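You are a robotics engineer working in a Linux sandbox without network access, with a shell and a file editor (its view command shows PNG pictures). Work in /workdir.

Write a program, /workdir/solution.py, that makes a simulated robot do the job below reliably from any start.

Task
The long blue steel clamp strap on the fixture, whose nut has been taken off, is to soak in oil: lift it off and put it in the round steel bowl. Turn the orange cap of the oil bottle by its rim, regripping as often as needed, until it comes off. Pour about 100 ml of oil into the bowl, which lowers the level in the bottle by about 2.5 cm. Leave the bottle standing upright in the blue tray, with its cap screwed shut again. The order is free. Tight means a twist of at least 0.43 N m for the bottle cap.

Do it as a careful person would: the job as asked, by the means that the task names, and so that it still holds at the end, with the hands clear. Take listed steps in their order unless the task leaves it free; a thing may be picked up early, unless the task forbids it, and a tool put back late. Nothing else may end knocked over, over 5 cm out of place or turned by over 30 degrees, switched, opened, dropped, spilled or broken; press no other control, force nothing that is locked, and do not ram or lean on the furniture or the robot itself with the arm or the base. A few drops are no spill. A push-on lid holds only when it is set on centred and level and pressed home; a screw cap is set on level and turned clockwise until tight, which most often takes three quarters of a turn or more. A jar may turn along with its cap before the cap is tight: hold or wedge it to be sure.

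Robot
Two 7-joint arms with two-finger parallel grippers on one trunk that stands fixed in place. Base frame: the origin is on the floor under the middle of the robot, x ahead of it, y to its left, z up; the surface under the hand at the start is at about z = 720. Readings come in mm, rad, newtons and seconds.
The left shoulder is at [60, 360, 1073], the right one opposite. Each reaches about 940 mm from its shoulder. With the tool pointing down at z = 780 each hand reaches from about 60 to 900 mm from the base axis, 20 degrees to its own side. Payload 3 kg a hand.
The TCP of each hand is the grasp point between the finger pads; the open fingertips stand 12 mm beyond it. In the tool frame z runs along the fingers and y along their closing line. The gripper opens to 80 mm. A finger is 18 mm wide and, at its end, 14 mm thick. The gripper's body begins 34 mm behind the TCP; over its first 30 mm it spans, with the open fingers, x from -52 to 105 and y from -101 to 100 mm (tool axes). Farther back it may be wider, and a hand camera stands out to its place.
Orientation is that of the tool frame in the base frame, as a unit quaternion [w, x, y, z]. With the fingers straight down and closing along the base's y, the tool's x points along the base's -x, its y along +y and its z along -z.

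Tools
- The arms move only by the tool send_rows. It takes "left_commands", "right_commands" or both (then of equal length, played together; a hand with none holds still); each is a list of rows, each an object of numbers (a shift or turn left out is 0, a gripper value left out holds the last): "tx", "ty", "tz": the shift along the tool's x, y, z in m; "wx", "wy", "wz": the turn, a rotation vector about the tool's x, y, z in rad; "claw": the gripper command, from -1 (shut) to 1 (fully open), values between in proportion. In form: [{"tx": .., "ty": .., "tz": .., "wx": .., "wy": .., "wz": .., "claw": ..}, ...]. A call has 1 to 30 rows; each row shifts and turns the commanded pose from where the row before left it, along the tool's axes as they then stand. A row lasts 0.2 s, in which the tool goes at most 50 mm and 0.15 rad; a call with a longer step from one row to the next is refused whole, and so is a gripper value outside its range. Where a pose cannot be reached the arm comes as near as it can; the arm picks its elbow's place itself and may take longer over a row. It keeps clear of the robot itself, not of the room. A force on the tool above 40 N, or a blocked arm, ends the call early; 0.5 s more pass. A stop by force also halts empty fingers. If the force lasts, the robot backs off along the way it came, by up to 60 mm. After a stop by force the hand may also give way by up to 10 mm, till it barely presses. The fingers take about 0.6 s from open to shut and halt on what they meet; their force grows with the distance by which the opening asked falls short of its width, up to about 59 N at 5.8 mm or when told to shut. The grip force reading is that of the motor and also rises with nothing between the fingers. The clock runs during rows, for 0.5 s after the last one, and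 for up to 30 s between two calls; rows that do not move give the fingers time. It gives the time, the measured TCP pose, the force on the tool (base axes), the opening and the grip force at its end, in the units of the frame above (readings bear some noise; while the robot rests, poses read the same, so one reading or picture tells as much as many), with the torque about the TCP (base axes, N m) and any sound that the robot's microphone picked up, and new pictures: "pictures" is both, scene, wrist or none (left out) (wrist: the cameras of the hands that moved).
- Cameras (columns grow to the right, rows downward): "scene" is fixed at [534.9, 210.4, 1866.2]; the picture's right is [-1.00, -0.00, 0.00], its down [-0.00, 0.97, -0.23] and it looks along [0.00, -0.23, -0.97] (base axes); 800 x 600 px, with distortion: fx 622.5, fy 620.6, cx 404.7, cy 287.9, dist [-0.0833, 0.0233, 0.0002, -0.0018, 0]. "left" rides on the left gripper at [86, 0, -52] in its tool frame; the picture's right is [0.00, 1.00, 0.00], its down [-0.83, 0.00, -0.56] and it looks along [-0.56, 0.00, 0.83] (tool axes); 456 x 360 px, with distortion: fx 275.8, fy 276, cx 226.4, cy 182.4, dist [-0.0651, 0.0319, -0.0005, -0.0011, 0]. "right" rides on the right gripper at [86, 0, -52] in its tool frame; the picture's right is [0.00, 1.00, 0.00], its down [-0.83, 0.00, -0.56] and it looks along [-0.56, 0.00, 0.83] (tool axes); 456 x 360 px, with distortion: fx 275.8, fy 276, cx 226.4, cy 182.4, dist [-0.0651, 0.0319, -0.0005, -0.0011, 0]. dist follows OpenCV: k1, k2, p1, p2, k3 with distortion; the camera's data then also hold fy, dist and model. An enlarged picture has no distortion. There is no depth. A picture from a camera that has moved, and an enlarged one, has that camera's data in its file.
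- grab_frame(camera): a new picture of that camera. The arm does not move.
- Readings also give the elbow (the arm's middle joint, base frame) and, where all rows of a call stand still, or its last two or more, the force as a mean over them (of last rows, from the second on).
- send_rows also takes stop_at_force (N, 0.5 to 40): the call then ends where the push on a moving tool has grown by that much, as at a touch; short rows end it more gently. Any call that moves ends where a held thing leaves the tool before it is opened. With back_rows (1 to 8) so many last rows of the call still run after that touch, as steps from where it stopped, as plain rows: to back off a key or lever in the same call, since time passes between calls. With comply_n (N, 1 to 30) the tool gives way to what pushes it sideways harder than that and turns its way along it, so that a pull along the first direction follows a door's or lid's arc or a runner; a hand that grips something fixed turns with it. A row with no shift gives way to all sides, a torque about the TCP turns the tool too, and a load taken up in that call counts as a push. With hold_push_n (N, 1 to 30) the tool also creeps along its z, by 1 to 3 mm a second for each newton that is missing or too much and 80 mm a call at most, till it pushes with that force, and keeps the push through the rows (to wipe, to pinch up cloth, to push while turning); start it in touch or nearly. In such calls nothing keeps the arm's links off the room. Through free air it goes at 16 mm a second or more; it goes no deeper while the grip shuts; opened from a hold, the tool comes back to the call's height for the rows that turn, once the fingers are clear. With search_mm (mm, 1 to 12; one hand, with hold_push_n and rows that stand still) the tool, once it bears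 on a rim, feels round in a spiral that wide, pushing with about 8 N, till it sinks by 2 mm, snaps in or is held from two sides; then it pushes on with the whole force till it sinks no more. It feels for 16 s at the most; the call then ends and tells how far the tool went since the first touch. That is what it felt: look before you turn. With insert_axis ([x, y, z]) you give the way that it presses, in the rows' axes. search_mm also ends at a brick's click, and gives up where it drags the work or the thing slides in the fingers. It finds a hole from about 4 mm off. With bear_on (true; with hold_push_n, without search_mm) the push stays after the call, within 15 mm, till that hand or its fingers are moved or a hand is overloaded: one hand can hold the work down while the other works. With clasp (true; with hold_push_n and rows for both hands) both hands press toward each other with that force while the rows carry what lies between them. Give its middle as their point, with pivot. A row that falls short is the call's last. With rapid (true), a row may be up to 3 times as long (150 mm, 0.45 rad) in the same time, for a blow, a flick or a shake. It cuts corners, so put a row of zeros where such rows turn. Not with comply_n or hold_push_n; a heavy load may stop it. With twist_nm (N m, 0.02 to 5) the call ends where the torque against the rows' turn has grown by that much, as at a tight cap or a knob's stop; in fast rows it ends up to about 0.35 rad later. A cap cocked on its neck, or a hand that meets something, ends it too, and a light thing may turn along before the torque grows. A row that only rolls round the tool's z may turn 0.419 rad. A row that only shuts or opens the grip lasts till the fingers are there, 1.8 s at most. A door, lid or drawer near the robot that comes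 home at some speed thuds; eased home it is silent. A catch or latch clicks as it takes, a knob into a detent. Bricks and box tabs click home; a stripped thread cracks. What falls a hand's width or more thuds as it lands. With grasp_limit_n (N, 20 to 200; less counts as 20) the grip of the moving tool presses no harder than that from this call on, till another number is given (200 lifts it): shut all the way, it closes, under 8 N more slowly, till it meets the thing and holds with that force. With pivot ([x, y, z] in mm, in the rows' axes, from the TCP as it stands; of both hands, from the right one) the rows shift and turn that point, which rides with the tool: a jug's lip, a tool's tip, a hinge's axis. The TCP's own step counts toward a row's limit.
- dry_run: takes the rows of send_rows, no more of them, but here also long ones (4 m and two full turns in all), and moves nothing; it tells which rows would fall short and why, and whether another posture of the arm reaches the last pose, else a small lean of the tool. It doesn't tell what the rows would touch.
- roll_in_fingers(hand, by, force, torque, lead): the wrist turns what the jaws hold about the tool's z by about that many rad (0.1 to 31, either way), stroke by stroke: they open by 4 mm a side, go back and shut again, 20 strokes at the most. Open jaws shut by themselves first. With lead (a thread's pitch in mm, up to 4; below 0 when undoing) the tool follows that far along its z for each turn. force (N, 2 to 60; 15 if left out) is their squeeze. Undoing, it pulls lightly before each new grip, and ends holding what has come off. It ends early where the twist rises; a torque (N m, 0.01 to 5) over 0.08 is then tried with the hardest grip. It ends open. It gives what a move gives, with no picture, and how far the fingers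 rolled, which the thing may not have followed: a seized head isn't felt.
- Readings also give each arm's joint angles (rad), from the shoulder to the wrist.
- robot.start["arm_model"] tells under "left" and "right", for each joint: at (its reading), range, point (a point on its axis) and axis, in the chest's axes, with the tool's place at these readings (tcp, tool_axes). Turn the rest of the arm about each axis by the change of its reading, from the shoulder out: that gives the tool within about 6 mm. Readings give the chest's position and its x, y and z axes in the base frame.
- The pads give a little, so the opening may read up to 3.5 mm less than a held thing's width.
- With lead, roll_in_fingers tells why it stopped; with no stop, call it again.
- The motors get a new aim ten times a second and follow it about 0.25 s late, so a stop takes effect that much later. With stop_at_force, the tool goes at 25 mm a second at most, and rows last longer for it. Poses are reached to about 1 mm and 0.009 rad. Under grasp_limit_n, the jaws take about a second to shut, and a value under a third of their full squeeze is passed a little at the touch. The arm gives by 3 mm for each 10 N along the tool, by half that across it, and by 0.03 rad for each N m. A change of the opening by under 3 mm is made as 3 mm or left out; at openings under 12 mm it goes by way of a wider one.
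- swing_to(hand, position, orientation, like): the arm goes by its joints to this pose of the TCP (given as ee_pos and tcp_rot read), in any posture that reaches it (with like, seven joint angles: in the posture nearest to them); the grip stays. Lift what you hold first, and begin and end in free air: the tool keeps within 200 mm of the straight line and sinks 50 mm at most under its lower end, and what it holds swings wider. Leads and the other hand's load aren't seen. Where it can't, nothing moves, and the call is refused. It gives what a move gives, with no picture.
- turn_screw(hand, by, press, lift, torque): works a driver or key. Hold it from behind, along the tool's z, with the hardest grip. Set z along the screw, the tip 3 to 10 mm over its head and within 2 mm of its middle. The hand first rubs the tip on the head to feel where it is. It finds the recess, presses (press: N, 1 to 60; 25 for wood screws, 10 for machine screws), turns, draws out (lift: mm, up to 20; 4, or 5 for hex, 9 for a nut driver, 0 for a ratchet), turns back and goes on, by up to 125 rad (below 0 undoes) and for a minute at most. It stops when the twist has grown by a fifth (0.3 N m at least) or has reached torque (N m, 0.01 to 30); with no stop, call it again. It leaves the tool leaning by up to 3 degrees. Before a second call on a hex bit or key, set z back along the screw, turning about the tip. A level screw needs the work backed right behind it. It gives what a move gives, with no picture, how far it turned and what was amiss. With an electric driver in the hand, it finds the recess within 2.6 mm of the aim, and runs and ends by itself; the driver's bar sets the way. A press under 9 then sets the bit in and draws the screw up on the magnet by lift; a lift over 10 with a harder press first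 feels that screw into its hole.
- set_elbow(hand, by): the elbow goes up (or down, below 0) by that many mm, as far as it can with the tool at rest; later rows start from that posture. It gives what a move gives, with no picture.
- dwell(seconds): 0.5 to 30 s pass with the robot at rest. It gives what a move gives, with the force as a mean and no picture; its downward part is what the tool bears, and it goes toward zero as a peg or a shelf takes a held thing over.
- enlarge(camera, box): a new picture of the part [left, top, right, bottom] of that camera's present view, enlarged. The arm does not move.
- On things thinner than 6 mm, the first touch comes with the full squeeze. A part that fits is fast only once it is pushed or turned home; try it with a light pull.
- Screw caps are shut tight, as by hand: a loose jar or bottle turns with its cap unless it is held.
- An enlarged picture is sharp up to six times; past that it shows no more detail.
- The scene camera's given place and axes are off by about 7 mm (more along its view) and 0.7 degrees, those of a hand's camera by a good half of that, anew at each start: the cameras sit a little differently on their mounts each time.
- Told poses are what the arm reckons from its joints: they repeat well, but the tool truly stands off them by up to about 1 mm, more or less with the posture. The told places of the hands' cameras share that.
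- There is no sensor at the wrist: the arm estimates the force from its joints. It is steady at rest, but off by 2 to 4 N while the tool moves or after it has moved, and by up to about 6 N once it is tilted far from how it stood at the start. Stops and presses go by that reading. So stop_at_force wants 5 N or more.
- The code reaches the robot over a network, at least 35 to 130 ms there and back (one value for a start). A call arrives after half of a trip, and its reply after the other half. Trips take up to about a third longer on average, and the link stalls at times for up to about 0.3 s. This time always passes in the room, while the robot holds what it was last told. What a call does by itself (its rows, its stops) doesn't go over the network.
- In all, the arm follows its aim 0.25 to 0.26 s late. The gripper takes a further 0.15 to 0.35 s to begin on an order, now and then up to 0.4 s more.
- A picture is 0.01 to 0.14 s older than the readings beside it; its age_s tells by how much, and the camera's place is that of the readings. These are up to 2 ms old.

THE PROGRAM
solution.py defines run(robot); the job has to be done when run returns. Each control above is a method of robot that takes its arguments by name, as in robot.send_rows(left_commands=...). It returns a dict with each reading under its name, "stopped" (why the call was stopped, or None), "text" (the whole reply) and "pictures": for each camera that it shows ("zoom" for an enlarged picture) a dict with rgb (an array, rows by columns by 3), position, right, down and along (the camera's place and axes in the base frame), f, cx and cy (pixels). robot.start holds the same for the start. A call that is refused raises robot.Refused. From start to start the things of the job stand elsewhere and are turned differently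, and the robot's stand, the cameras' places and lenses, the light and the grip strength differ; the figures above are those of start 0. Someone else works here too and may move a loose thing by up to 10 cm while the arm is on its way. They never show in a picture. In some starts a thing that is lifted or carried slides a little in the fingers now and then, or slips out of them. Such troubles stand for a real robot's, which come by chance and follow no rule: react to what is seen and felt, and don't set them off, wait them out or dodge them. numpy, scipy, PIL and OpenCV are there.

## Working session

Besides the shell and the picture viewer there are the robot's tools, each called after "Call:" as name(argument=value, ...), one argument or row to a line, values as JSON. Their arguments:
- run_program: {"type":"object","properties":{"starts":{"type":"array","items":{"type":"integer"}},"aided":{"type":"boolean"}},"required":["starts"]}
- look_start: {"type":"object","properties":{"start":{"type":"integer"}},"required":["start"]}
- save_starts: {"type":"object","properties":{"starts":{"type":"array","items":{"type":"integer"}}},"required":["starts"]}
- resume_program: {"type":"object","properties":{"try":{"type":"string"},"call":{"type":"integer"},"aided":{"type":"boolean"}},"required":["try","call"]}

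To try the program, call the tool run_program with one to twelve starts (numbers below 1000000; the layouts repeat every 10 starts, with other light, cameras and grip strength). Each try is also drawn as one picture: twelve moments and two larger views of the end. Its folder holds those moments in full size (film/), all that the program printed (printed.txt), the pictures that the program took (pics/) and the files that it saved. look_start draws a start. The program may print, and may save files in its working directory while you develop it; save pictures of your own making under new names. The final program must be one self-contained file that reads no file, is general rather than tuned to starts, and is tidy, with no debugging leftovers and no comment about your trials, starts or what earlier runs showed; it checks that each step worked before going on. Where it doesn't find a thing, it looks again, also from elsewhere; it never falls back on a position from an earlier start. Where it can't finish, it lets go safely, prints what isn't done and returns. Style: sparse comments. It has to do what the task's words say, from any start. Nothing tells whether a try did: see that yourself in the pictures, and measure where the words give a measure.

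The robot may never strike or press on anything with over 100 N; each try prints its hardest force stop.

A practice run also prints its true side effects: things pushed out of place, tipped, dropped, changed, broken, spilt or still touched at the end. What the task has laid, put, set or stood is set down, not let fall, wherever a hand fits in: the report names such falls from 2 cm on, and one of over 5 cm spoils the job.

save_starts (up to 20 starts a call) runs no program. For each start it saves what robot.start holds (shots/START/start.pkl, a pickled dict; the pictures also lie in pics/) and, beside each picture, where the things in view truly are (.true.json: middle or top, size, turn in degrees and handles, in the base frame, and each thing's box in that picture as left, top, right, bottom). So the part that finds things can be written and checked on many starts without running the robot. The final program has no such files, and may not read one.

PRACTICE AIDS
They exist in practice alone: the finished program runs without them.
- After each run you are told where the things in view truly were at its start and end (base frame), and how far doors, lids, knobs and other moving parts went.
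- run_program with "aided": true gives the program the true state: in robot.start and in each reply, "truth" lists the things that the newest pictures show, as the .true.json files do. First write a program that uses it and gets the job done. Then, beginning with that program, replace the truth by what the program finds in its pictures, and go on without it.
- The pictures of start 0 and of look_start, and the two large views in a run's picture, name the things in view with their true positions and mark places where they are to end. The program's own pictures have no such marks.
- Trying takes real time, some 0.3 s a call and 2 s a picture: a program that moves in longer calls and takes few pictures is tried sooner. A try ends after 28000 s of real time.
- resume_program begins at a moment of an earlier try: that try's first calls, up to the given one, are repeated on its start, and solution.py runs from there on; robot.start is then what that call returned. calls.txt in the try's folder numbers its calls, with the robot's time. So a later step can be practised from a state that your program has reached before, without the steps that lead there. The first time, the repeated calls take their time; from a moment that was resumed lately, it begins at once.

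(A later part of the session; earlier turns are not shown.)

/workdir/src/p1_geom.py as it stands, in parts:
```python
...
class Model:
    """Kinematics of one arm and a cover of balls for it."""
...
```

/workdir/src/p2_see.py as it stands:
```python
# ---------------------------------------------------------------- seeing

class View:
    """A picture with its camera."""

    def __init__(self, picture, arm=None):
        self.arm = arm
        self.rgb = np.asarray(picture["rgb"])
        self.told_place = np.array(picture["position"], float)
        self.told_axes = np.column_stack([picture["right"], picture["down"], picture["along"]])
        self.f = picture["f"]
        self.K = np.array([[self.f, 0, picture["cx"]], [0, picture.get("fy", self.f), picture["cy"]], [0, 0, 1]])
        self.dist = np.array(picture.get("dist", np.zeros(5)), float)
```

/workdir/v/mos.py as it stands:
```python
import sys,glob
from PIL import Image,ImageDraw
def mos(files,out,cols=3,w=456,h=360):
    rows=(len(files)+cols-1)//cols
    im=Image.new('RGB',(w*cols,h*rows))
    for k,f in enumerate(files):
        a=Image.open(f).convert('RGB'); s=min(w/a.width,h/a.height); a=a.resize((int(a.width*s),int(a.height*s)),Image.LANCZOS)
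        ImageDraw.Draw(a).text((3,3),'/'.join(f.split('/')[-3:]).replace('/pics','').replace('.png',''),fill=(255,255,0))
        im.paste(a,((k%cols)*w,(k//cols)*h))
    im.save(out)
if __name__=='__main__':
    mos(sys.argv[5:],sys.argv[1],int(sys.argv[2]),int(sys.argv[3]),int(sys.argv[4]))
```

Call:
run_program(
  starts=[0,1,2,3,4,5,6,7,8,9],
  aided=true,
)

```text
start 0: the program ran to its end; ended at 42 s after 29 calls; force stops 0; side effects: none; picture: runs/006_start0/film.png
truly, at the start (base frame, mm): long stop strap middle [839.0, 120.0, 950.0], turned -79.0 degrees; rinse bowl middle [426.0, 147.0, 760.0], turned 173.0 degrees; way oil bottle middle [404.0, -33.0, 814.0], turned 90.0 degrees; nut tray top [340.0, -175.0, 724.0], turned -34.0 degrees; bottle cap middle [404.0, -33.0, 903.0], turned 90.0 degrees; spanner middle [503.0, -150.0, 725.0], turned -78.0 degrees; chip brush middle [643.0, -170.0, 728.0], turned -98.0 degrees; hardware tray middle [340.0, -175.0, 735.0], turned -34.0 degrees
truly, at the end (base frame, mm): long stop strap middle [839.0, 120.0, 950.0], turned -79.0 degrees; rinse bowl middle [426.0, 147.0, 760.0], turned 173.0 degrees; way oil bottle middle [404.0, -33.0, 814.0], turned 90.0 degrees; nut tray top [340.0, -175.0, 724.0], turned -34.0 degrees; bottle cap middle [404.0, -33.0, 903.0], turned 90.0 degrees; hardware tray middle [340.0, -175.0, 735.0], turned -34.0 degrees; spanner middle [503.0, -150.0, 725.0], turned -78.0 degrees; chip brush middle [643.0, -170.0, 728.0], turned -98.0 degrees
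'tilt': 0, 'foot_top_z': [895.0, 911.0]}, {'name': 'spanner', 'centre': [503.0, -150.0, 725.0], 'size': [235.0, 44.0, 12.0], 'yaw': -78.0, 'tilt': 1, 'foot_top_z': [718.0, 733.0], 'handles': [[503.0, -151.0, 725.0]]}, {'name': 'chip brush', 'centre': [643.0, -170.0, 728.0], 'size': [220.0, 51.0, 17.0], 'yaw': -98.0, 'tilt': 0, 'foot_top_z': [720.0, 737.0], 'handles': [[652.0, -106.0, 728.0]]}, {'name': 'hardware tray', 'centre': [340.0, -175.0, 735.0], 'size': [160.0, 110.0, 30.0], 'yaw': -34.0, 'tilt': 0, 'foot_top_z': [720.0, 750.0]}], 'pictures': {}}
right None err [-0.7 -0.2 -0. ] q [ 0.012 -0.215 -0.086  2.044 -0.054  1.902 -0.065] dq [-0. -0.  0.  0.  0. -0. -0.]
left None err [-0.7  0.8  0.7] q [ 0.145 -0.056  0.202  1.874  0.213  1.88   0.351] dq [ 0.   -0.01 -0.    0.    0.   -0.    0.  ]
left None err [ 0.6 -1.4 -1.5] q [ 0.145  0.101  0.19   1.716 -0.093  1.143  0.36 ] dq [ 0.01  0.01 -0.   -0.01 -0.    0.01 -0.  ]
left None err [ 0.1 -0.2  0.8] q [ 0.272  0.616  0.176  1.133 -0.26   1.325  0.456] dq [ 0.01 -0.   -0.01 -0.    0.   -0.   -0.  ]
left None err [ 0.1 -0.9 -1.4] q [-0.091  0.771  0.36   1.028  0.248  1.342  0.101] dq [ 0.  0. -0. -0.  0.  0. -0.]
right None err [ 0.5 -0.1 -0.1] q [-0.166 -0.77  -0.365  2.51  -0.255  1.374 -0.386] dq [-0.    0.    0.   -0.    0.   -0.   -0.01]
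left None err [-0.3 -0.7  1.6] q [-0.019 -0.126  0.368  1.92   0.045  1.34   0.34 ] dq [ 0.01  0.   -0.01 -0.   -0.    0.    0.01]
left None err [ 0.2 -0.2 -0.6] q [ 0.333 -0.063  0.511  2.185  0.042  1.011 -1.234] dq [ 0.01  0.   -0.01  0.    0.   -0.   -0.01]
left None err [ 0.3 -0.1  0.6] q [ 0.326  0.024  0.525  2.255 -0.014  0.866  0.012] dq [ 0.01  0.   -0.01 -0.    0.    0.    0.  ]
left None err [ 0.7 -0.2  0. ] q [ 0.368  0.079  0.483  2.285 -0.049  0.785  1.237] dq [ 0.01  0.   -0.01 -0.    0.   -0.    0.  ]
left None err [ 0.8 -1.5  2.9] q [-0.038 -0.787 -0.353  2.513 -0.253  1.388 -0.251] dq [-0.02  0.01  0.02 -0.01  0.01  0.   -0.01]
right None err [0.6 0.1 0.9] q [ 0.061 -0.246  0.67   2.328  0.178  1.021  1.061] dq [ 0.01  0.01 -0.01 -0.01 -0.01  0.01  0.01]
right None err [ 0.7  0.  -0.1] q [ 0.188 -0.131  0.567  2.417  0.096  0.838 -0.072] dq [ 0.01  0.   -0.01 -0.   -0.   -0.    0.  ]
right None err [-0.4 -0.1  0. ] q [ 0.265 -0.068  0.496  2.447  0.049  0.754 -1.234] dq [ 0.01 -0.   -0.01  0.    0.   -0.    0.  ]
right None err [-1.3 -0.1 -1. ] q [ 0.281 -0.613  0.325  2.829  0.237  0.904 -0.182] dq [ 0.01 -0.01 -0.01  0.01 -0.   -0.01  0.  ]

start 1: the program ran to its end; ended at 40 s after 29 calls; force stops 0; side effects: none; picture: runs/006_start1/film.png
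truly, at the start (base frame, mm): long stop strap middle [839.0, 120.0, 950.0], turned -79.0 degrees; rinse bowl middle [302.0, 174.0, 760.0], turned 22.0 degrees; way oil bottle middle [308.0, -84.0, 814.0], turned 53.0 degrees; nut tray top [304.0, -245.0, 724.0], turned -86.0 degrees; front right flange nut middle [942.0, -403.0, 971.0], turned -79.0 degrees; front right clamp stud middle [942.0, -403.0, 956.0], turned -79.0 degrees; front left clamp stud middle [845.0, 88.0, 948.0], turned -79.0 degrees; bottle cap middle [308.0, -84.0, 903.0], turned 53.0 degrees; ball-nose milling tool middle [675.0, 154.0, 750.0], turned 8.0 degrees
truly, at the end (base frame, mm): long stop strap middle [839.0, 120.0, 950.0], turned -79.0 degrees; rinse bowl middle [302.0, 174.0, 760.0], turned 22.0 degrees; way oil bottle middle [308.0, -84.0, 814.0], turned 53.0 degrees; nut tray top [304.0, -245.0, 724.0], turned -86.0 degrees; bottle cap middle [308.0, -84.0, 903.0], turned 53.0 degrees; hardware tray middle [304.0, -245.0, 735.0], turned -86.0 degrees; spanner middle [437.0, -150.0, 725.0], turned -78.0 degrees; chip brush middle [577.0, -170.0, 728.0], turned -98.0 degrees
t right clamp stud', 'centre': [942.0, -403.0, 956.0], 'size': [22.0, 26.0, 82.0], 'yaw': -79.0, 'tilt': 0, 'foot_top_z': [915.0, 996.0]}, {'name': 'front left clamp stud', 'centre': [845.0, 88.0, 948.0], 'size': [22.0, 26.0, 66.0], 'yaw': -79.0, 'tilt': 0, 'foot_top_z': [915.0, 981.0]}, {'name': 'bottle cap', 'centre': [308.0, -84.0, 903.0], 'size': [36.0, 36.0, 16.0], 'yaw': 53.0, 'tilt': 0, 'foot_top_z': [895.0, 911.0]}, {'name': 'ball-nose milling tool', 'centre': [675.0, 154.0, 750.0], 'size': [63.0, 63.0, 192.0], 'yaw': 8.0, 'tilt': 90, 'foot_top_z': [712.0, 789.0]}], 'pictures': {}}
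right None err [-0.2  0.3  0.3] q [ 0.016 -0.211 -0.087  2.042 -0.058  1.906 -0.068] dq [-0.  0.  0.  0. -0. -0. -0.]
left None err [ 0.3 -0.2  0.8] q [ 0.176 -0.049  0.173  1.869  0.209  1.885  0.354] dq [-0.  0.  0. -0. -0.  0.  0.]
left None err [-0.4  0.2 -0.9] q [ 0.169  0.094  0.162  1.726 -0.087  1.138  0.356] dq [ 0.  0. -0.  0.  0.  0. -0.]
left None err [0.2 0.1 0.8] q [ 0.286  0.613  0.152  1.14  -0.239  1.318  0.454] dq [ 0.01 -0.   -0.01  0.01  0.01 -0.01 -0.  ]
left None err [ 0.2  0.2 -0.1] q [-0.08   0.764  0.335  1.03   0.265  1.34   0.094] dq [-0.   -0.    0.    0.    0.   -0.01 -0.  ]
right None err [-0.4 -0.2 -0.8] q [-0.166 -0.773 -0.367  2.513 -0.255  1.374 -0.38 ] dq [-0.  0. -0.  0.  0. -0. -0.]
left None err [0.5 0.6 0.6] q [ 0.005 -0.12   0.342  1.918  0.042  1.344  0.333] dq [ 0.01  0.01 -0.01 -0.01 -0.    0.01 -0.  ]
left None err [ 0.9 -1.  -0.8] q [ 0.497 -0.112  0.552  2.232  0.068  1.    -1.25 ] dq [ 0.02  0.   -0.02  0.   -0.01 -0.01  0.01]
left None err [-0.4  0.6  0. ] q [ 0.456 -0.019  0.606  2.302  0.009  0.864 -0.007] dq [ 0.01  0.   -0.01 -0.   -0.01  0.01  0.01]
left None err [0.2 0.2 0.4] q [ 0.466  0.038  0.595  2.332 -0.03   0.778  1.222] dq [ 0.01 -0.   -0.01 -0.    0.    0.   -0.  ]
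left None err [-0.5  0.7 -2.3] q [ 0.063 -0.817 -0.436  2.52  -0.312  1.398 -0.195] dq [-0.02  0.01  0.01  0.    0.02 -0.01 -0.02]
right None err [-0.8 -0.4 -0.9] q [ 0.136 -0.668  0.658  2.627  0.433  1.112  0.845] dq [ 0.01  0.   -0.01  0.01 -0.01 -0.01  0.01]
right None err [0.9 0.3 0.9] q [ 0.375 -0.483  0.476  2.724  0.286  0.874 -0.227] dq [ 0.01  0.   -0.02 -0.   -0.01  0.   -0.  ]
right None err [ 0.1  0.4 -0.3] q [ 0.585 -0.38   0.272  2.768  0.148  0.747 -1.307] dq [ 0.01  0.   -0.01  0.   -0.   -0.    0.01]
right None err [-0.3  0.2  0.3] q [ 0.23  -0.89   0.241  2.993  0.22   1.031 -0.171] dq [-0.01 -0.01  0.02  0.    0.02  0.   -0.01]

start 2: the program ran to its end; ended at 42 s after 29 calls; force stops 0; side effects: none; picture: runs/006_start2/film.png
truly, at the start (base frame, mm): long stop strap middle [939.0, 270.0, 950.0], turned -79.0 degrees; rinse bowl middle [482.0, 356.0, 760.0], turned 121.0 degrees; way oil bottle middle [421.0, 41.0, 814.0], turned -163.0 degrees; bottle cap middle [421.0, 41.0, 903.0], turned -163.0 degrees; spanner middle [533.0, 0.0, 725.0], turned -78.0 degrees; chip brush middle [673.0, -20.0, 728.0], turned -98.0 degrees
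truly, at the end (base frame, mm): long stop strap middle [939.0, 270.0, 950.0], turned -79.0 degrees; rinse bowl middle [482.0, 356.0, 760.0], turned 121.0 degrees; way oil bottle middle [421.0, 41.0, 814.0], turned -163.0 degrees; nut tray top [394.0, -267.0, 724.0], turned 155.0 degrees; hardware tray middle [394.0, -267.0, 735.0], turned 155.0 degrees; bottle cap middle [421.0, 41.0, 903.0], turned -163.0 degrees; spanner middle [533.0, 0.0, 725.0], turned -78.0 degrees
1.0, 41.0, 814.0], 'size': [74.0, 74.0, 188.0], 'yaw': -163.0, 'tilt': 0, 'foot_top_z': [720.0, 908.0]}, {'name': 'bottle cap', 'centre': [421.0, 41.0, 903.0], 'size': [36.0, 36.0, 16.0], 'yaw': -163.0, 'tilt': 0, 'foot_top_z': [895.0, 911.0]}, {'name': 'spanner', 'centre': [533.0, 0.0, 725.0], 'size': [235.0, 44.0, 12.0], 'yaw': -78.0, 'tilt': 1, 'foot_top_z': [718.0, 733.0], 'handles': [[533.0, -1.0, 725.0]]}, {'name': 'chip brush', 'centre': [673.0, -20.0, 728.0], 'size': [220.0, 51.0, 17.0], 'yaw': -98.0, 'tilt': 0, 'foot_top_z': [720.0, 737.0], 'handles': [[682.0, 44.0, 728.0]]}], 'pictures': {}}
right None err [0.6 0.  0.3] q [ 0.129 -0.211 -0.192  2.04  -0.068  1.901 -0.051] dq [-0.01 -0.    0.01  0.    0.   -0.   -0.  ]
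left None err [-0.   0.3  0.4] q [ 0.112 -0.052  0.236  1.873  0.211  1.88   0.353] dq [ 0. -0. -0.  0. -0. -0.  0.]
left None err [ 0.7 -0.2 -1.5] q [ 0.112  0.101  0.222  1.719 -0.089  1.141  0.356] dq [ 0.01  0.01 -0.01 -0.    0.01  0.   -0.01]
left None err [-15.   -5.5   5.9] q [ 0.136  0.979  0.11   0.496 -0.211  1.553  0.182] dq None
left None err [-56.7 -84.1  33.7] q [ 0.127  0.974  0.119  0.508 -0.201  1.546  0.18 ] dq None
right None err [-0.6 -0.1  0. ] q [-0.073 -0.798 -0.431  2.506 -0.309  1.396 -0.325] dq [-0.01  0.    0.01  0.    0.01 -0.   -0.  ]
left None err [ 0.   0.6 -1. ] q [ 0.079 -0.126  0.274  1.93   0.031  1.328  0.34 ] dq [ 0.01 -0.   -0.01  0.01 -0.   -0.01 -0.  ]
left None err [-0.8 -1.   1.5] q [ 0.389 -0.185  0.325  2.313  0.07   1.009 -1.248] dq [ 0.01  0.   -0.01 -0.   -0.    0.01  0.01]
left None err [ 0.5  0.3 -0.5] q [ 0.304 -0.098  0.415  2.393  0.058  0.843 -0.047] dq [ 0.01  0.   -0.01 -0.    0.    0.   -0.01]
left None err [0.  0.1 0.4] q [ 0.255 -0.045  0.468  2.421  0.028  0.763  1.182] dq [ 0. -0. -0. -0. -0.  0.  0.]
left None err [ 0.5  0.4 -1.1] q [-0.056 -0.784 -0.347  2.525 -0.243  1.372 -0.264] dq [ 0.   -0.   -0.    0.    0.   -0.01 -0.01]
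right None err [ 0.1 -0.5 -0.2] q [ 2.340e-01 -3.000e-03  6.020e-01  2.119e+00  2.000e-03  1.030e+00
  1.194e+00] dq [ 0.02  0.   -0.02 -0.01 -0.    0.01 -0.  ]
right None err [0.9 0.9 0.7] q [ 0.229  0.087  0.616  2.19  -0.063  0.883  0.054] dq [ 0.01  0.   -0.01 -0.01  0.    0.01  0.01]
right None err [ 0.2  0.3 -0.6] q [ 0.168  0.148  0.677  2.224 -0.131  0.806 -1.108] dq [ 0.01  0.   -0.01  0.   -0.   -0.    0.  ]
right None err [-1.4 -0.4 -0.8] q [ 0.147 -0.548  0.131  2.803  0.091  0.88  -0.065] dq [ 0.04 -0.01 -0.04  0.01 -0.02 -0.01  0.02]

start 3: the program ran to its end; ended at 46 s after 29 calls; force stops 0; side effects: none; picture: runs/006_start3/film.png
truly, at the start (base frame, mm): long stop strap middle [839.0, 20.0, 950.0], turned -79.0 degrees; rinse bowl middle [311.0, 8.0, 760.0], turned 173.0 degrees; way oil bottle middle [366.0, -226.0, 814.0], turned 68.0 degrees; nut tray top [361.0, -627.0, 724.0], turned 176.0 degrees; bottle cap middle [366.0, -226.0, 903.0], turned 68.0 degrees; front left clamp stud middle [845.0, -12.0, 948.0], turned -79.0 degrees; hardware tray middle [361.0, -627.0, 735.0], turned 176.0 degrees
truly, at the end (base frame, mm): long stop strap middle [839.0, 20.0, 950.0], turned -79.0 degrees; rinse bowl middle [311.0, 8.0, 760.0], turned 173.0 degrees; way oil bottle middle [366.0, -226.0, 814.0], turned 68.0 degrees; nut tray top [361.0, -627.0, 724.0], turned 176.0 degrees; hardware tray middle [361.0, -627.0, 735.0], turned 176.0 degrees; bottle cap middle [366.0, -226.0, 903.0], turned 68.0 degrees; spanner middle [560.0, -355.0, 725.0], turned -78.0 degrees; touch probe middle [670.0, -880.0, 840.0], turned -90.0 degrees
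4.0, 74.0, 188.0], 'yaw': 68.0, 'tilt': 0, 'foot_top_z': [720.0, 908.0]}, {'name': 'nut tray', 'top': [361.0, -627.0, 724.0], 'size': [154.0, 104.0], 'yaw': 176.0}, {'name': 'bottle cap', 'centre': [366.0, -226.0, 903.0], 'size': [36.0, 36.0, 16.0], 'yaw': 68.0, 'tilt': 0, 'foot_top_z': [895.0, 911.0]}, {'name': 'front left clamp stud', 'centre': [845.0, -12.0, 948.0], 'size': [22.0, 26.0, 66.0], 'yaw': -79.0, 'tilt': 0, 'foot_top_z': [915.0, 981.0]}, {'name': 'hardware tray', 'centre': [361.0, -627.0, 735.0], 'size': [160.0, 110.0, 30.0], 'yaw': 176.0, 'tilt': 0, 'foot_top_z': [720.0, 750.0]}], 'pictures': {}}
right None err [ 0.1 -0.2  0.5] q [-0.218 -0.211  0.126  2.042 -0.031  1.901 -0.103] dq [ 0.01 -0.   -0.01 -0.    0.   -0.    0.  ]
left None err [-0.2  0.3  0.5] q [ 0.412 -0.049 -0.056  1.869  0.202  1.883  0.36 ] dq [-0.01  0.    0.01 -0.   -0.    0.   -0.  ]
left None err [-0.1  0.  -0.6] q [ 0.379  0.093 -0.059  1.726 -0.058  1.134  0.339] dq [-0.02  0.    0.02  0.    0.   -0.   -0.  ]
left None err [-1.   1.2  0.1] q [ 0.517  1.023 -0.016  0.419 -0.148  1.632  0.49 ] dq None
left None err [ 1.6 -0.9 -0.7] q [0.185 0.867 0.124 0.831 0.393 1.367 0.188] dq None
right None err [0.5 0.1 0. ] q [-0.36  -0.728 -0.216  2.512 -0.148  1.354 -0.492] dq [ 0.01  0.   -0.01 -0.   -0.01  0.01  0.  ]
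left None err [0.  1.2 1.7] q [ 0.288 -0.117  0.073  1.92   0.01   1.342  0.358] dq [-0.02  0.    0.02 -0.01  0.    0.01 -0.01]
left None err [-0.6  1.  -0.9] q [ 0.695  0.394  0.466  1.627 -0.19   1.168 -1.084] dq [-0.02  0.    0.02  0.   -0.01  0.    0.01]
left None err [0.6 0.3 0.1] q [ 0.834  0.428  0.293  1.705 -0.14   1.028  0.086] dq [-0.01  0.    0.01  0.   -0.   -0.    0.  ]
left None err [-0.6  0.  -0.3] q [ 0.984  0.45   0.12   1.735 -0.059  0.96   1.236] dq [-0.01  0.    0.01  0.    0.   -0.   -0.  ]
left None err [-1.1 -0.7  1.1] q [ 0.414 -0.986 -0.648  2.496 -0.531  1.524  0.044] dq [ 0.03 -0.02 -0.01  0.   -0.02  0.01  0.02]
right None err [ 0.5 -0.7 -0.2] q [-0.209 -0.791  0.581  2.721  0.436  1.155  0.826] dq [ 0.   -0.   -0.    0.   -0.   -0.01  0.  ]
right None err [0.1 0.9 0.8] q [ 0.042 -0.607  0.396  2.826  0.288  0.911 -0.218] dq [ 0.    0.   -0.   -0.01 -0.    0.01  0.  ]
right None err [ 0.2 -0.1 -0.5] q [ 0.258 -0.504  0.173  2.876  0.122  0.768 -1.283] dq [-0.  0.  0. -0.  0. -0.  0.]
right None err [ 1.6 -0.9 -0.7] q [-7.16e-01 -3.37e-01 -1.00e-02  2.63e+00  0.00e+00  8.46e-01 -2.00e-03] dq [ 0.01  0.01 -0.01 -0.   -0.   -0.   -0.  ]

start 4: the program ran to its end; ended at 46 s after 30 calls; force stops 0; side effects: none; picture: runs/006_start4/film.png
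truly, at the start (base frame, mm): long stop strap middle [839.0, 120.0, 950.0], turned -79.0 degrees; rinse bowl middle [461.0, 163.0, 760.0], turned 71.0 degrees; way oil bottle middle [253.0, 98.0, 814.0], turned -133.0 degrees; nut tray top [411.0, -406.0, 724.0], turned 108.0 degrees
truly, at the end (base frame, mm): long stop strap middle [839.0, 120.0, 950.0], turned -79.0 degrees; rinse bowl middle [461.0, 163.0, 760.0], turned 71.0 degrees; way oil bottle middle [253.0, 98.0, 814.0], turned -133.0 degrees; nut tray top [411.0, -406.0, 724.0], turned 108.0 degrees; hardware tray middle [411.0, -406.0, 735.0], turned 108.0 degrees; spanner middle [418.0, -150.0, 725.0], turned -78.0 degrees; chip brush middle [557.0, -170.0, 728.0], turned -98.0 degrees
strap', 'centre': [839.0, 120.0, 950.0], 'size': [157.0, 38.0, 20.0], 'yaw': -79.0, 'tilt': 0, 'foot_top_z': [940.0, 960.0]}, {'name': 'rinse bowl', 'centre': [461.0, 163.0, 760.0], 'size': [212.0, 207.0, 81.0], 'yaw': 71.0, 'tilt': 0, 'foot_top_z': [720.0, 801.0]}, {'name': 'way oil bottle', 'centre': [253.0, 98.0, 814.0], 'size': [74.0, 74.0, 188.0], 'yaw': -133.0, 'tilt': 0, 'foot_top_z': [720.0, 908.0]}, {'name': 'nut tray', 'top': [411.0, -406.0, 724.0], 'size': [154.0, 104.0], 'yaw': 108.0}], 'pictures': {}}
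right None err [-0.3  0.3  0.1] q [ 0.103 -0.211 -0.168  2.04  -0.063  1.902 -0.052] dq [-0.01 -0.    0.01  0.    0.   -0.   -0.  ]
left None err [ 0.2 -0.2  0.4] q [ 0.157 -0.047  0.192  1.868  0.211  1.887  0.354] dq [ 0.  0. -0. -0. -0.  0.  0.]
left None err [-0.1  0.4 -1. ] q [ 0.15   0.094  0.18   1.724 -0.084  1.138  0.351] dq [ 0.    0.   -0.   -0.    0.01  0.   -0.01]
left None err [0.7 0.1 1.4] q [ 0.278  0.616  0.166  1.131 -0.255  1.325  0.461] dq [ 0.01 -0.   -0.01 -0.    0.   -0.    0.  ]
left None err [-0.7 -0.4  0.8] q [-0.089  0.761  0.351  1.04   0.257  1.337  0.103] dq [-0.   -0.01 -0.    0.01  0.01 -0.01  0.  ]
right None err [ 1.6 -0.4  0.3] q [-0.075 -0.789 -0.429  2.501 -0.305  1.395 -0.335] dq [ 0.01  0.01 -0.01 -0.01 -0.    0.   -0.  ]
left None err [-0.3  0.3  0.1] q [-0.014 -0.126  0.361  1.923  0.044  1.337  0.333] dq [ 0.01  0.   -0.01 -0.   -0.    0.   -0.  ]
left None err [-0.2 -0.2  0.8] q [ 0.637 -0.731  0.288  2.758  0.213  1.098 -1.381] dq [ 0.01 -0.   -0.01  0.   -0.01 -0.01  0.01]
left None err [ 0.1 -0.7 -0.1] q [ 0.393 -0.693  0.581  2.838  0.442  0.967 -0.337] dq [-0.    0.01  0.   -0.01 -0.    0.01  0.01]
left None err [-0.1  0.7  0.4] q [ 0.168 -0.75   0.859  2.862  0.689  0.951  0.688] dq [-0.01 -0.01  0.01  0.    0.01  0.01 -0.01]
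left None err [ 2.   1.  -1.5] q [-0.159 -0.75  -0.272  2.52  -0.182  1.361 -0.325] dq [-0.01  0.01  0.   -0.01  0.01 -0.   -0.01]
right None err [ 1.2  0.2 -1.4] q [ 0.176 -0.22   0.958  2.262  0.206  1.021  1.042] dq [ 0.04  0.02 -0.03 -0.   -0.03 -0.    0.02]
right None err [-0.3  0.1 -0.5] q [ 0.297 -0.077  0.869  2.346  0.086  0.846 -0.059] dq [ 0.01  0.   -0.01  0.    0.01 -0.   -0.  ]
right None err [-0.1 -0.2 -0.6] q [ 3.440e-01 -2.000e-03  8.290e-01  2.377e+00  2.000e-03  7.590e-01
 -1.204e+00] dq [ 0.01 -0.   -0.01  0.    0.   -0.01 -0.01]
right None err [1.3 0.2 0.1] q [-0.152 -0.504  0.024  2.77   0.014  0.88  -0.012] dq [ 0.    0.01 -0.   -0.   -0.    0.    0.  ]

start 5: the program ran to its end; ended at 44 s after 29 calls; force stops 0; side effects: none; picture: runs/006_start5/film.png
truly, at the start (base frame, mm): long stop strap middle [839.0, 20.0, 950.0], turned -79.0 degrees; rinse bowl middle [388.0, 211.0, 760.0], turned 25.0 degrees; way oil bottle middle [346.0, -95.0, 814.0], turned 155.0 degrees; nut tray top [407.0, -336.0, 724.0], turned 22.0 degrees; bottle cap middle [346.0, -95.0, 903.0], turned 155.0 degrees; front left clamp stud middle [845.0, -12.0, 948.0], turned -79.0 degrees; front left flange nut middle [700.0, 250.0, 729.0], turned -90.0 degrees; ball-nose milling tool middle [675.0, 54.0, 750.0], turned 8.0 degrees; aluminium test block middle [580.0, 420.0, 740.0], turned -85.0 degrees
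truly, at the end (base frame, mm): long stop strap middle [839.0, 20.0, 950.0], turned -79.0 degrees; rinse bowl middle [388.0, 211.0, 760.0], turned 25.0 degrees; way oil bottle middle [346.0, -95.0, 814.0], turned 155.0 degrees; nut tray top [407.0, -336.0, 724.0], turned 22.0 degrees; bottle cap middle [346.0, -95.0, 903.0], turned 155.0 degrees; hardware tray middle [407.0, -336.0, 735.0], turned 22.0 degrees; spanner middle [560.0, -180.0, 725.0], turned -78.0 degrees; chip brush middle [700.0, -200.0, 728.0], turned -98.0 degrees
tilt': 0, 'foot_top_z': [895.0, 911.0]}, {'name': 'front left clamp stud', 'centre': [845.0, -12.0, 948.0], 'size': [22.0, 26.0, 66.0], 'yaw': -79.0, 'tilt': 0, 'foot_top_z': [915.0, 981.0]}, {'name': 'front left flange nut', 'centre': [700.0, 250.0, 729.0], 'size': [23.0, 26.0, 18.0], 'yaw': -90.0, 'tilt': 0, 'foot_top_z': [720.0, 738.0]}, {'name': 'ball-nose milling tool', 'centre': [675.0, 54.0, 750.0], 'size': [63.0, 63.0, 192.0], 'yaw': 8.0, 'tilt': 90, 'foot_top_z': [712.0, 789.0]}, {'name': 'aluminium test block', 'centre': [580.0, 420.0, 740.0], 'size': [100.0, 70.0, 40.0], 'yaw': -85.0, 'tilt': 0, 'foot_top_z': [720.0, 760.0]}], 'pictures': {}}
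right None err [-0.  -0.4 -0. ] q [ 0.007 -0.211 -0.084  2.044 -0.056  1.904 -0.068] dq [-0.01 -0.    0.    0.    0.   -0.   -0.  ]
left None err [ 0.1 -0.3  0.8] q [ 0.204 -0.052  0.148  1.871  0.209  1.878  0.358] dq [-0. -0.  0.  0. -0. -0.  0.]
left None err [ 0.5 -0.4 -2.3] q [ 0.194  0.103  0.136  1.714 -0.08   1.15   0.351] dq [ 0.    0.01 -0.   -0.01  0.    0.01 -0.01]
left None err [-1.5  0.1  1.7] q [ 0.482  1.025  0.126  0.412 -0.269  1.639  0.51 ] dq None
left None err [ 2.1  1.2 -0.3] q [0.073 0.888 0.356 0.833 0.204 1.347 0.246] dq None
right None err [-0.3  0.1  0.6] q [-0.169 -0.77  -0.36   2.508 -0.255  1.379 -0.386] dq [-0.  0.  0. -0.  0.  0. -0.]
left None err [1.  1.4 0.5] q [ 0.026 -0.119  0.321  1.916  0.044  1.344  0.328] dq [ 0.01  0.01 -0.01 -0.01  0.    0.01 -0.01]
left None err [ 1.1 -1.7 -0.8] q [ 0.449 -0.007  0.56   2.126  0.     1.019 -1.194] dq [ 0.01  0.01 -0.01 -0.01 -0.01 -0.    0.01]
left None err [-0.1  0.   1.5] q [ 0.473  0.072  0.541  2.203 -0.042  0.878  0.03 ] dq [ 0.   -0.   -0.01 -0.    0.01  0.   -0.01]
left None err [ 0.1  0.3 -0.9] q [ 0.543  0.124  0.471  2.232 -0.077  0.803  1.253] dq [ 0.  0. -0.  0.  0.  0. -0.]
left None err [-0.3  0.1  0.8] q [ 0.101 -0.834 -0.461  2.515 -0.332  1.41  -0.173] dq [-0.   -0.   -0.    0.    0.01 -0.   -0.01]
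right None err [2.5 0.2 1.5] q [ 0.084 -0.569  0.62   2.574  0.363  1.068  0.908] dq [ 0.    0.   -0.01 -0.   -0.01 -0.01  0.01]
right None err [-0.1 -0.2  0.2] q [ 0.314 -0.407  0.442  2.674  0.23   0.853 -0.183] dq [ 0.01  0.   -0.01 -0.   -0.    0.   -0.  ]
right None err [-0.3  0.5 -0.2] q [ 0.504 -0.316  0.257  2.71   0.115  0.742 -1.281] dq [ 0.01  0.   -0.   -0.   -0.    0.    0.01]
right None err [-0.6  0.8  1.2] q [-0.058 -0.541  0.134  2.793  0.089  0.887 -0.066] dq [-0.01 -0.01  0.01  0.    0.    0.   -0.  ]

start 6: the program ran to its end; ended at 43 s after 29 calls; force stops 0; side effects: none; picture: runs/006_start6/film.png
truly, at the start (base frame, mm): long stop strap middle [839.0, 70.0, 950.0], turned -79.0 degrees; rinse bowl middle [343.0, 35.0, 760.0], turned -146.0 degrees; way oil bottle middle [299.0, -250.0, 814.0], turned 143.0 degrees; nut tray top [287.0, -673.0, 724.0], turned 154.0 degrees; bottle cap middle [299.0, -250.0, 903.0], turned 143.0 degrees; front left clamp stud middle [845.0, 38.0, 948.0], turned -79.0 degrees
truly, at the end (base frame, mm): long stop strap middle [839.0, 70.0, 950.0], turned -79.0 degrees; rinse bowl middle [343.0, 35.0, 760.0], turned -146.0 degrees; way oil bottle middle [299.0, -250.0, 814.0], turned 143.0 degrees; nut tray top [287.0, -673.0, 724.0], turned 154.0 degrees; hardware tray middle [287.0, -673.0, 735.0], turned 154.0 degrees; bottle cap middle [299.0, -250.0, 903.0], turned 143.0 degrees
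}, {'name': 'rinse bowl', 'centre': [343.0, 35.0, 760.0], 'size': [212.0, 207.0, 81.0], 'yaw': -146.0, 'tilt': 0, 'foot_top_z': [720.0, 801.0]}, {'name': 'way oil bottle', 'centre': [299.0, -250.0, 814.0], 'size': [74.0, 74.0, 188.0], 'yaw': 143.0, 'tilt': 0, 'foot_top_z': [720.0, 908.0]}, {'name': 'nut tray', 'top': [287.0, -673.0, 724.0], 'size': [154.0, 104.0], 'yaw': 154.0}, {'name': 'bottle cap', 'centre': [299.0, -250.0, 903.0], 'size': [36.0, 36.0, 16.0], 'yaw': 143.0, 'tilt': 0, 'foot_top_z': [895.0, 911.0]}, {'name': 'front left clamp stud', 'centre': [845.0, 38.0, 948.0], 'size': [22.0, 26.0, 66.0], 'yaw': -79.0, 'tilt': 0, 'foot_top_z': [915.0, 981.0]}], 'pictures': {}}
right None err [-0.3 -0.  -0.1] q [-0.12  -0.209  0.038  2.042 -0.044  1.906 -0.086] dq [ 0.  0. -0.  0. -0. -0.  0.]
left None err [-0.   0.1  0.5] q [ 0.375 -0.052 -0.023  1.874  0.206  1.878  0.356] dq [-0. -0.  0.  0.  0. -0. -0.]
left None err [ 0.   0.1 -0.4] q [ 0.351  0.096 -0.028  1.719 -0.073  1.143  0.353] dq [-0.01  0.    0.01 -0.01 -0.01  0.01  0.01]
left None err [-1.3 -1.1  0.3] q [ 0.449  0.716  0.     0.962 -0.147  1.389  0.461] dq [-0.   -0.01  0.    0.01  0.01 -0.01 -0.  ]
left None err [0.6 0.3 0.8] q [0.068 0.794 0.209 0.956 0.339 1.347 0.133] dq [ 0.    0.   -0.   -0.01 -0.    0.    0.  ]
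right None err [ 0.   0.  -0.6] q [-0.279 -0.747 -0.281  2.515 -0.19   1.356 -0.449] dq [ 0.   -0.   -0.01  0.    0.   -0.   -0.  ]
left None err [-0.5  1.6  0. ] q [ 0.164 -0.122  0.192  1.927  0.026  1.337  0.349] dq [-0.01 -0.    0.01  0.    0.    0.   -0.  ]
left None err [-1.1  0.9 -0.1] q [ 0.681  0.394  0.606  1.662 -0.243  1.157 -1.054] dq [-0.   -0.01  0.    0.01 -0.   -0.01 -0.  ]
left None err [0.  0.3 0.6] q [ 0.836  0.428  0.414  1.723 -0.197  1.038  0.126] dq [ 0.    0.   -0.   -0.01 -0.    0.01  0.01]
left None err [-0.3  0.1 -0.6] q [ 0.988  0.438  0.234  1.766 -0.113  0.946  1.269] dq [-0.01 -0.    0.    0.01  0.01 -0.01 -0.01]
left None err [-0.1 -0.5  2. ] q [ 0.44  -0.997 -0.663  2.489 -0.543  1.536  0.052] dq [ 0.04 -0.03 -0.02 -0.   -0.03  0.02  0.03]
right None err [-0.4 -0.4 -0.8] q [-0.11  -1.077  0.499  2.88   0.443  1.314  0.796] dq [-0.    0.    0.01  0.   -0.    0.    0.01]
right None err [0.8 0.9 1. ] q [ 0.192 -0.911  0.283  3.016  0.262  1.03  -0.206] dq None
right None err [ 0.   0.8 -0.4] q [-0.147 -0.983  0.728  3.033  0.686  1.068 -1.695] dq None
right None err [ 0.  -1.1 -1.6] q [-1.62  -0.49   0.682  2.663  0.387  0.911 -0.302] dq None

start 7: the program ran to its end; ended at 44 s after 29 calls; force stops 0; side effects: none; picture: runs/006_start7/film.png
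truly, at the start (base frame, mm): long stop strap middle [839.0, 20.0, 950.0], turned -79.0 degrees; rinse bowl middle [382.0, 255.0, 760.0], turned -148.0 degrees; way oil bottle middle [457.0, -127.0, 814.0], turned -11.0 degrees; bottle cap middle [457.0, -127.0, 903.0], turned -11.0 degrees; front left clamp stud middle [845.0, -12.0, 948.0], turned -79.0 degrees
truly, at the end (base frame, mm): long stop strap middle [839.0, 20.0, 950.0], turned -79.0 degrees; rinse bowl middle [382.0, 255.0, 760.0], turned -148.0 degrees; way oil bottle middle [457.0, -127.0, 814.0], turned -11.0 degrees; nut tray top [396.0, -382.0, 724.0], turned 158.0 degrees; hardware tray middle [396.0, -382.0, 735.0], turned 158.0 degrees; bottle cap middle [457.0, -127.0, 903.0], turned -11.0 degrees; spanner middle [560.0, -164.0, 725.0], turned -78.0 degrees
z': [940.0, 960.0]}, {'name': 'rinse bowl', 'centre': [382.0, 255.0, 760.0], 'size': [212.0, 207.0, 81.0], 'yaw': -148.0, 'tilt': 0, 'foot_top_z': [720.0, 801.0]}, {'name': 'way oil bottle', 'centre': [457.0, -127.0, 814.0], 'size': [74.0, 74.0, 188.0], 'yaw': -11.0, 'tilt': 0, 'foot_top_z': [720.0, 908.0]}, {'name': 'bottle cap', 'centre': [457.0, -127.0, 903.0], 'size': [36.0, 36.0, 16.0], 'yaw': -11.0, 'tilt': 0, 'foot_top_z': [895.0, 911.0]}, {'name': 'front left clamp stud', 'centre': [845.0, -12.0, 948.0], 'size': [22.0, 26.0, 66.0], 'yaw': -79.0, 'tilt': 0, 'foot_top_z': [915.0, 981.0]}], 'pictures': {}}
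right None err [ 0.2  0.2 -0.2] q [-2.000e-03 -2.080e-01 -7.300e-02  2.040e+00 -5.600e-02  1.904e+00
 -7.200e-02] dq [-0.  0.  0. -0.  0.  0.  0.]
left None err [-0.4 -0.2  0.4] q [ 0.19  -0.051  0.161  1.871  0.211  1.881  0.354] dq [-0. -0.  0.  0.  0. -0.  0.]
left None err [ 0.4  0.2 -0.4] q [ 0.182  0.096  0.148  1.721 -0.082  1.14   0.354] dq [ 0.  0. -0. -0.  0.  0. -0.]
left None err [-1.1  0.6 -0.5] q [ 0.494  0.981  0.063  0.497 -0.215  1.597  0.506] dq None
left None err [ 1.4 -0.9  0.9] q [0.14  0.892 0.225 0.796 0.309 1.382 0.222] dq [ 0.06  0.01 -0.12 -0.05  0.09  0.03 -0.02]
right None err [-0.2 -0.2 -0.6] q [-0.182 -0.768 -0.354  2.512 -0.248  1.374 -0.386] dq [-0.  0.  0.  0.  0.  0.  0.]
left None err [-1.   1.1 -1.7] q [ 0.173 -0.126  0.183  1.936  0.023  1.326  0.351] dq [-0.01 -0.01  0.01  0.01  0.   -0.01 -0.  ]
left None err [ 0.1 -0.1  1.7] q [ 0.469  0.284  0.464  1.768 -0.138  1.126 -1.11 ] dq [-0.01  0.    0.01 -0.01 -0.    0.01  0.  ]
left None err [-0.8 -0.3  0.3] q [ 0.599  0.326  0.314  1.859 -0.117  0.97   0.077] dq [-0.   -0.    0.    0.01  0.   -0.01 -0.  ]
left None err [ 0.6 -0.3  0.6] q [ 0.744  0.358  0.155  1.876 -0.07   0.913  1.243] dq [-0.  0.  0. -0. -0.  0. -0.]
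left None err [ 0.  -0.3  2. ] q [ 0.202 -0.866 -0.522  2.503 -0.393  1.447 -0.103] dq [ 0.01 -0.   -0.   -0.01 -0.    0.01  0.01]
right None err [-1.8  0.4  0.5] q [-0.009 -0.284  0.522  2.389  0.159  1.002  1.073] dq [ 0.01 -0.01 -0.    0.01 -0.   -0.    0.  ]
right None err [ 0.3 -0.2 -1. ] q [ 0.124 -0.162  0.403  2.459  0.091  0.84  -0.075] dq [ 0.    0.01 -0.01 -0.    0.    0.01 -0.01]
right None err [0.9 0.2 0.9] q [ 0.216 -0.106  0.316  2.494  0.045  0.745 -1.232] dq [ 0.01 -0.   -0.01  0.   -0.   -0.    0.  ]
right None err [-1.2 -0.1 -1. ] q [-0.127 -0.579  0.063  2.827  0.051  0.892 -0.044] dq [-0.   -0.   -0.    0.01  0.01 -0.   -0.01]

start 8: the program ran to its end; ended at 43 s after 29 calls; force stops 0; side effects: none; picture: runs/006_start8/film.png
truly, at the start (base frame, mm): long stop strap middle [839.0, 70.0, 950.0], turned -79.0 degrees; rinse bowl middle [307.0, 270.0, 760.0], turned -19.0 degrees; way oil bottle middle [249.0, -17.0, 814.0], turned -162.0 degrees; nut tray top [280.0, -254.0, 724.0], turned 179.0 degrees; bottle cap middle [249.0, -17.0, 903.0], turned -162.0 degrees; front left clamp stud middle [845.0, 38.0, 948.0], turned -79.0 degrees; chip brush middle [566.0, -220.0, 728.0], turned -98.0 degrees; spanner middle [427.0, -200.0, 725.0], turned -78.0 degrees
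truly, at the end (base frame, mm): long stop strap middle [839.0, 70.0, 950.0], turned -79.0 degrees; rinse bowl middle [307.0, 270.0, 760.0], turned -19.0 degrees; way oil bottle middle [249.0, -17.0, 814.0], turned -162.0 degrees; nut tray top [280.0, -254.0, 724.0], turned 179.0 degrees; bottle cap middle [249.0, -17.0, 903.0], turned -162.0 degrees; hardware tray middle [280.0, -254.0, 735.0], turned 179.0 degrees; spanner middle [427.0, -200.0, 725.0], turned -78.0 degrees; chip brush middle [566.0, -220.0, 728.0], turned -98.0 degrees
 'tilt': 0, 'foot_top_z': [895.0, 911.0]}, {'name': 'front left clamp stud', 'centre': [845.0, 38.0, 948.0], 'size': [22.0, 26.0, 66.0], 'yaw': -79.0, 'tilt': 0, 'foot_top_z': [915.0, 981.0]}, {'name': 'chip brush', 'centre': [566.0, -220.0, 728.0], 'size': [220.0, 51.0, 17.0], 'yaw': -98.0, 'tilt': 0, 'foot_top_z': [720.0, 737.0], 'handles': [[575.0, -156.0, 728.0]]}, {'name': 'spanner', 'centre': [427.0, -200.0, 725.0], 'size': [235.0, 44.0, 12.0], 'yaw': -78.0, 'tilt': 1, 'foot_top_z': [718.0, 733.0], 'handles': [[427.0, -201.0, 725.0]]}], 'pictures': {}}
right None err [-0.5  0.2  0.5] q [ 0.127 -0.213 -0.188  2.042 -0.066  1.904 -0.045] dq [-0.01 -0.    0.01  0.    0.   -0.    0.  ]
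left None err [-0.3  0.1  0. ] q [ 0.194 -0.052  0.157  1.873  0.206  1.881  0.354] dq [ 0. -0. -0.  0. -0. -0. -0.]
left None err [ 1.1  1.3 -1. ] q [ 0.183  0.098  0.143  1.721 -0.079  1.14   0.354] dq [-0.    0.01 -0.   -0.    0.01  0.   -0.  ]
left None err [-0.7 -0.8 -0.1] q [ 0.368  0.726  0.147  0.948 -0.251  1.408  0.503] dq [ 0.01 -0.   -0.01  0.    0.01 -0.   -0.  ]
left None err [0.4 0.2 0.7] q [-0.014  0.808  0.358  0.963  0.236  1.333  0.169] dq [ 0.    0.   -0.   -0.01  0.    0.   -0.  ]
right None err [ 0.2  0.4 -0.6] q [-0.052 -0.801 -0.445  2.505 -0.321  1.401 -0.319] dq [ 0.01  0.   -0.01 -0.   -0.01  0.    0.  ]
left None err [-0.2  0.3  0.1] q [ 0.009 -0.124  0.34   1.923  0.042  1.337  0.333] dq [ 0.01  0.   -0.01 -0.   -0.    0.   -0.  ]
left None err [ 1.  -1.2  1. ] q [ 0.618 -0.398  0.464  2.491  0.202  1.021 -1.356] dq [-0.01  0.    0.01 -0.01 -0.    0.    0.01]
left None err [0.  0.  0.2] q [ 0.429 -0.346  0.681  2.58   0.288  0.85  -0.222] dq [ 0.02  0.   -0.02  0.   -0.01 -0.01  0.  ]
left None err [-0.4  0.1  0.3] q [ 0.19  -0.34   0.937  2.599  0.391  0.794  0.909] dq [-0.01 -0.    0.01 -0.    0.01  0.01 -0.01]
left None err [-0.9  0.1  0.1] q [-0.047 -0.787 -0.356  2.52  -0.248  1.384 -0.253] dq [-0.01  0.    0.   -0.    0.01  0.   -0.  ]
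right None err [ 1.8 -0.7 -2.7] q [ 0.295 -0.599  0.721  2.567  0.428  1.096  0.85 ] dq [ 0.01  0.02 -0.01  0.   -0.02 -0.01  0.02]
right None err [0.3 0.  0.4] q [ 0.524 -0.424  0.555  2.665  0.286  0.864 -0.22 ] dq [ 0.01  0.   -0.01 -0.   -0.01 -0.    0.01]
right None err [ 0.4  0.1 -0.1] q [ 0.721 -0.321  0.361  2.705  0.173  0.744 -1.332] dq [ 0.01  0.   -0.01  0.    0.   -0.   -0.01]
right None err [0.7 0.6 0.3] q [ 3.000e-03 -1.096e+00  5.080e-01  3.033e+00  4.890e-01  1.189e+00
 -3.940e-01] dq None

start 9: the program ran to its end; ended at 43 s after 29 calls; force stops 0; side effects: none; picture: runs/006_start9/film.png
truly, at the start (base frame, mm): long stop strap middle [839.0, 120.0, 950.0], turned -79.0 degrees; rinse bowl middle [322.0, 109.0, 760.0], turned 170.0 degrees; way oil bottle middle [321.0, -121.0, 814.0], turned 31.0 degrees; nut tray top [351.0, -352.0, 724.0], turned -140.0 degrees; bottle cap middle [321.0, -121.0, 903.0], turned 31.0 degrees; front left clamp stud middle [845.0, 88.0, 948.0], turned -79.0 degrees
truly, at the end (base frame, mm): long stop strap middle [839.0, 120.0, 950.0], turned -79.0 degrees; rinse bowl middle [322.0, 109.0, 760.0], turned 170.0 degrees; way oil bottle middle [321.0, -121.0, 814.0], turned 31.0 degrees; nut tray top [351.0, -352.0, 724.0], turned -140.0 degrees; bottle cap middle [321.0, -121.0, 903.0], turned 31.0 degrees; hardware tray middle [351.0, -352.0, 735.0], turned -140.0 degrees; spanner middle [560.0, -327.0, 725.0], turned -78.0 degrees; chip brush middle [700.0, -347.0, 728.0], turned -98.0 degrees
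207.0, 81.0], 'yaw': 170.0, 'tilt': 0, 'foot_top_z': [720.0, 801.0]}, {'name': 'way oil bottle', 'centre': [321.0, -121.0, 814.0], 'size': [74.0, 74.0, 188.0], 'yaw': 31.0, 'tilt': 0, 'foot_top_z': [720.0, 908.0]}, {'name': 'nut tray', 'top': [351.0, -352.0, 724.0], 'size': [154.0, 104.0], 'yaw': -140.0}, {'name': 'bottle cap', 'centre': [321.0, -121.0, 903.0], 'size': [36.0, 36.0, 16.0], 'yaw': 31.0, 'tilt': 0, 'foot_top_z': [895.0, 911.0]}, {'name': 'front left clamp stud', 'centre': [845.0, 88.0, 948.0], 'size': [22.0, 26.0, 66.0], 'yaw': -79.0, 'tilt': 0, 'foot_top_z': [915.0, 981.0]}], 'pictures': {}}
right None err [ 0.1 -0.   0.8] q [-0.017 -0.211 -0.058  2.04  -0.054  1.908 -0.07 ] dq [-0. -0. -0. -0. -0.  0.  0.]
left None err [-0.9 -0.2 -0.3] q [ 0.325 -0.052  0.028  1.876  0.206  1.878  0.356] dq [-0.01 -0.    0.01  0.01  0.   -0.   -0.  ]
left None err [ 0.4  0.3 -0.9] q [ 0.302  0.098  0.021  1.717 -0.072  1.147  0.347] dq [-0.01  0.01  0.01 -0.01 -0.    0.01 -0.  ]
left None err [ 0.6 -0.4  1.2] q [ 0.37   0.607  0.023  1.141 -0.166  1.309  0.424] dq [ 0.   -0.   -0.    0.    0.   -0.01  0.  ]
left None err [0.5 0.4 0.2] q [-0.01   0.754  0.213  1.021  0.351  1.36   0.059] dq [-0.  0.  0. -0. -0.  0. -0.]
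right None err [-0.6  0.4 -0.2] q [-0.192 -0.763 -0.346  2.51  -0.239  1.375 -0.398] dq [-0.  0.  0. -0.  0.  0. -0.]
left None err [-0.3  0.9 -0.2] q [ 0.136 -0.12   0.22   1.925  0.026  1.337  0.353] dq [-0.01  0.    0.01  0.   -0.    0.    0.  ]
left None err [-1.8 -0.1  0.7] q [ 0.578  0.016  0.501  2.098 -0.007  1.028 -1.199] dq [ 0.   -0.   -0.    0.    0.   -0.   -0.01]
left None err [1.2 0.3 0.2] q [ 0.611  0.101  0.468  2.168 -0.059  0.885  0.04 ] dq [-0.  0. -0. -0. -0.  0. -0.]
left None err [0.1 0.5 0.4] q [ 0.686  0.145  0.391  2.196 -0.077  0.815  1.255] dq [-0. -0.  0. -0. -0.  0.  0.]
left None err [ 0.7 -0.3 -0.5] q [ 0.246 -0.887 -0.559  2.506 -0.417  1.45  -0.08 ] dq [ 0.03 -0.01 -0.02 -0.   -0.01  0.    0.01]
right None err [0.3 0.5 1.2] q [ 0.084 -0.716  0.611  2.662  0.428  1.138  0.84 ] dq [ 0.01  0.01 -0.01 -0.01 -0.01  0.    0.01]
right None err [0.2 0.8 0. ] q [ 0.337 -0.534  0.424  2.775  0.283  0.881 -0.222] dq [ 0.01  0.01 -0.02 -0.   -0.   -0.   -0.  ]
right None err [ 0.  -0.2 -0.6] q [ 0.555 -0.435  0.204  2.819  0.126  0.754 -1.288] dq [ 0.01  0.   -0.01  0.   -0.01 -0.    0.01]
right None err [-0.7 -0.1 -1. ] q [-0.094 -0.777  0.133  2.948  0.119  0.965 -0.091] dq [-0.02 -0.01  0.02  0.01  0.02 -0.   -0.02]
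```

```bash
cd /workdir
ls runs/006_start2/pics/*.png | xargs -n1 basename | tr '\n' ' '; python3 v/mos.py v/a.png 6 304 240 $(for s in 2 3 6 8; do ls runs/006_start$s/pics/*.png | grep -v 000_ | grep -v scene| sed -n '1,6p'; done) $(for s in 2 3; do ls runs/006_start$s/pics/*.png | grep -v 000_ | grep -v scene| sed -n '7,12p'; done)
```

```text
000_left.png 000_right.png 000_scene.png 004_right.png 005_left.png 008_left.png 010_left.png 012_left.png 018_left.png 020_left.png 023_left.png 027_right.png 029_right.png 032_right.png 035_right.png 036_scene.png 
```

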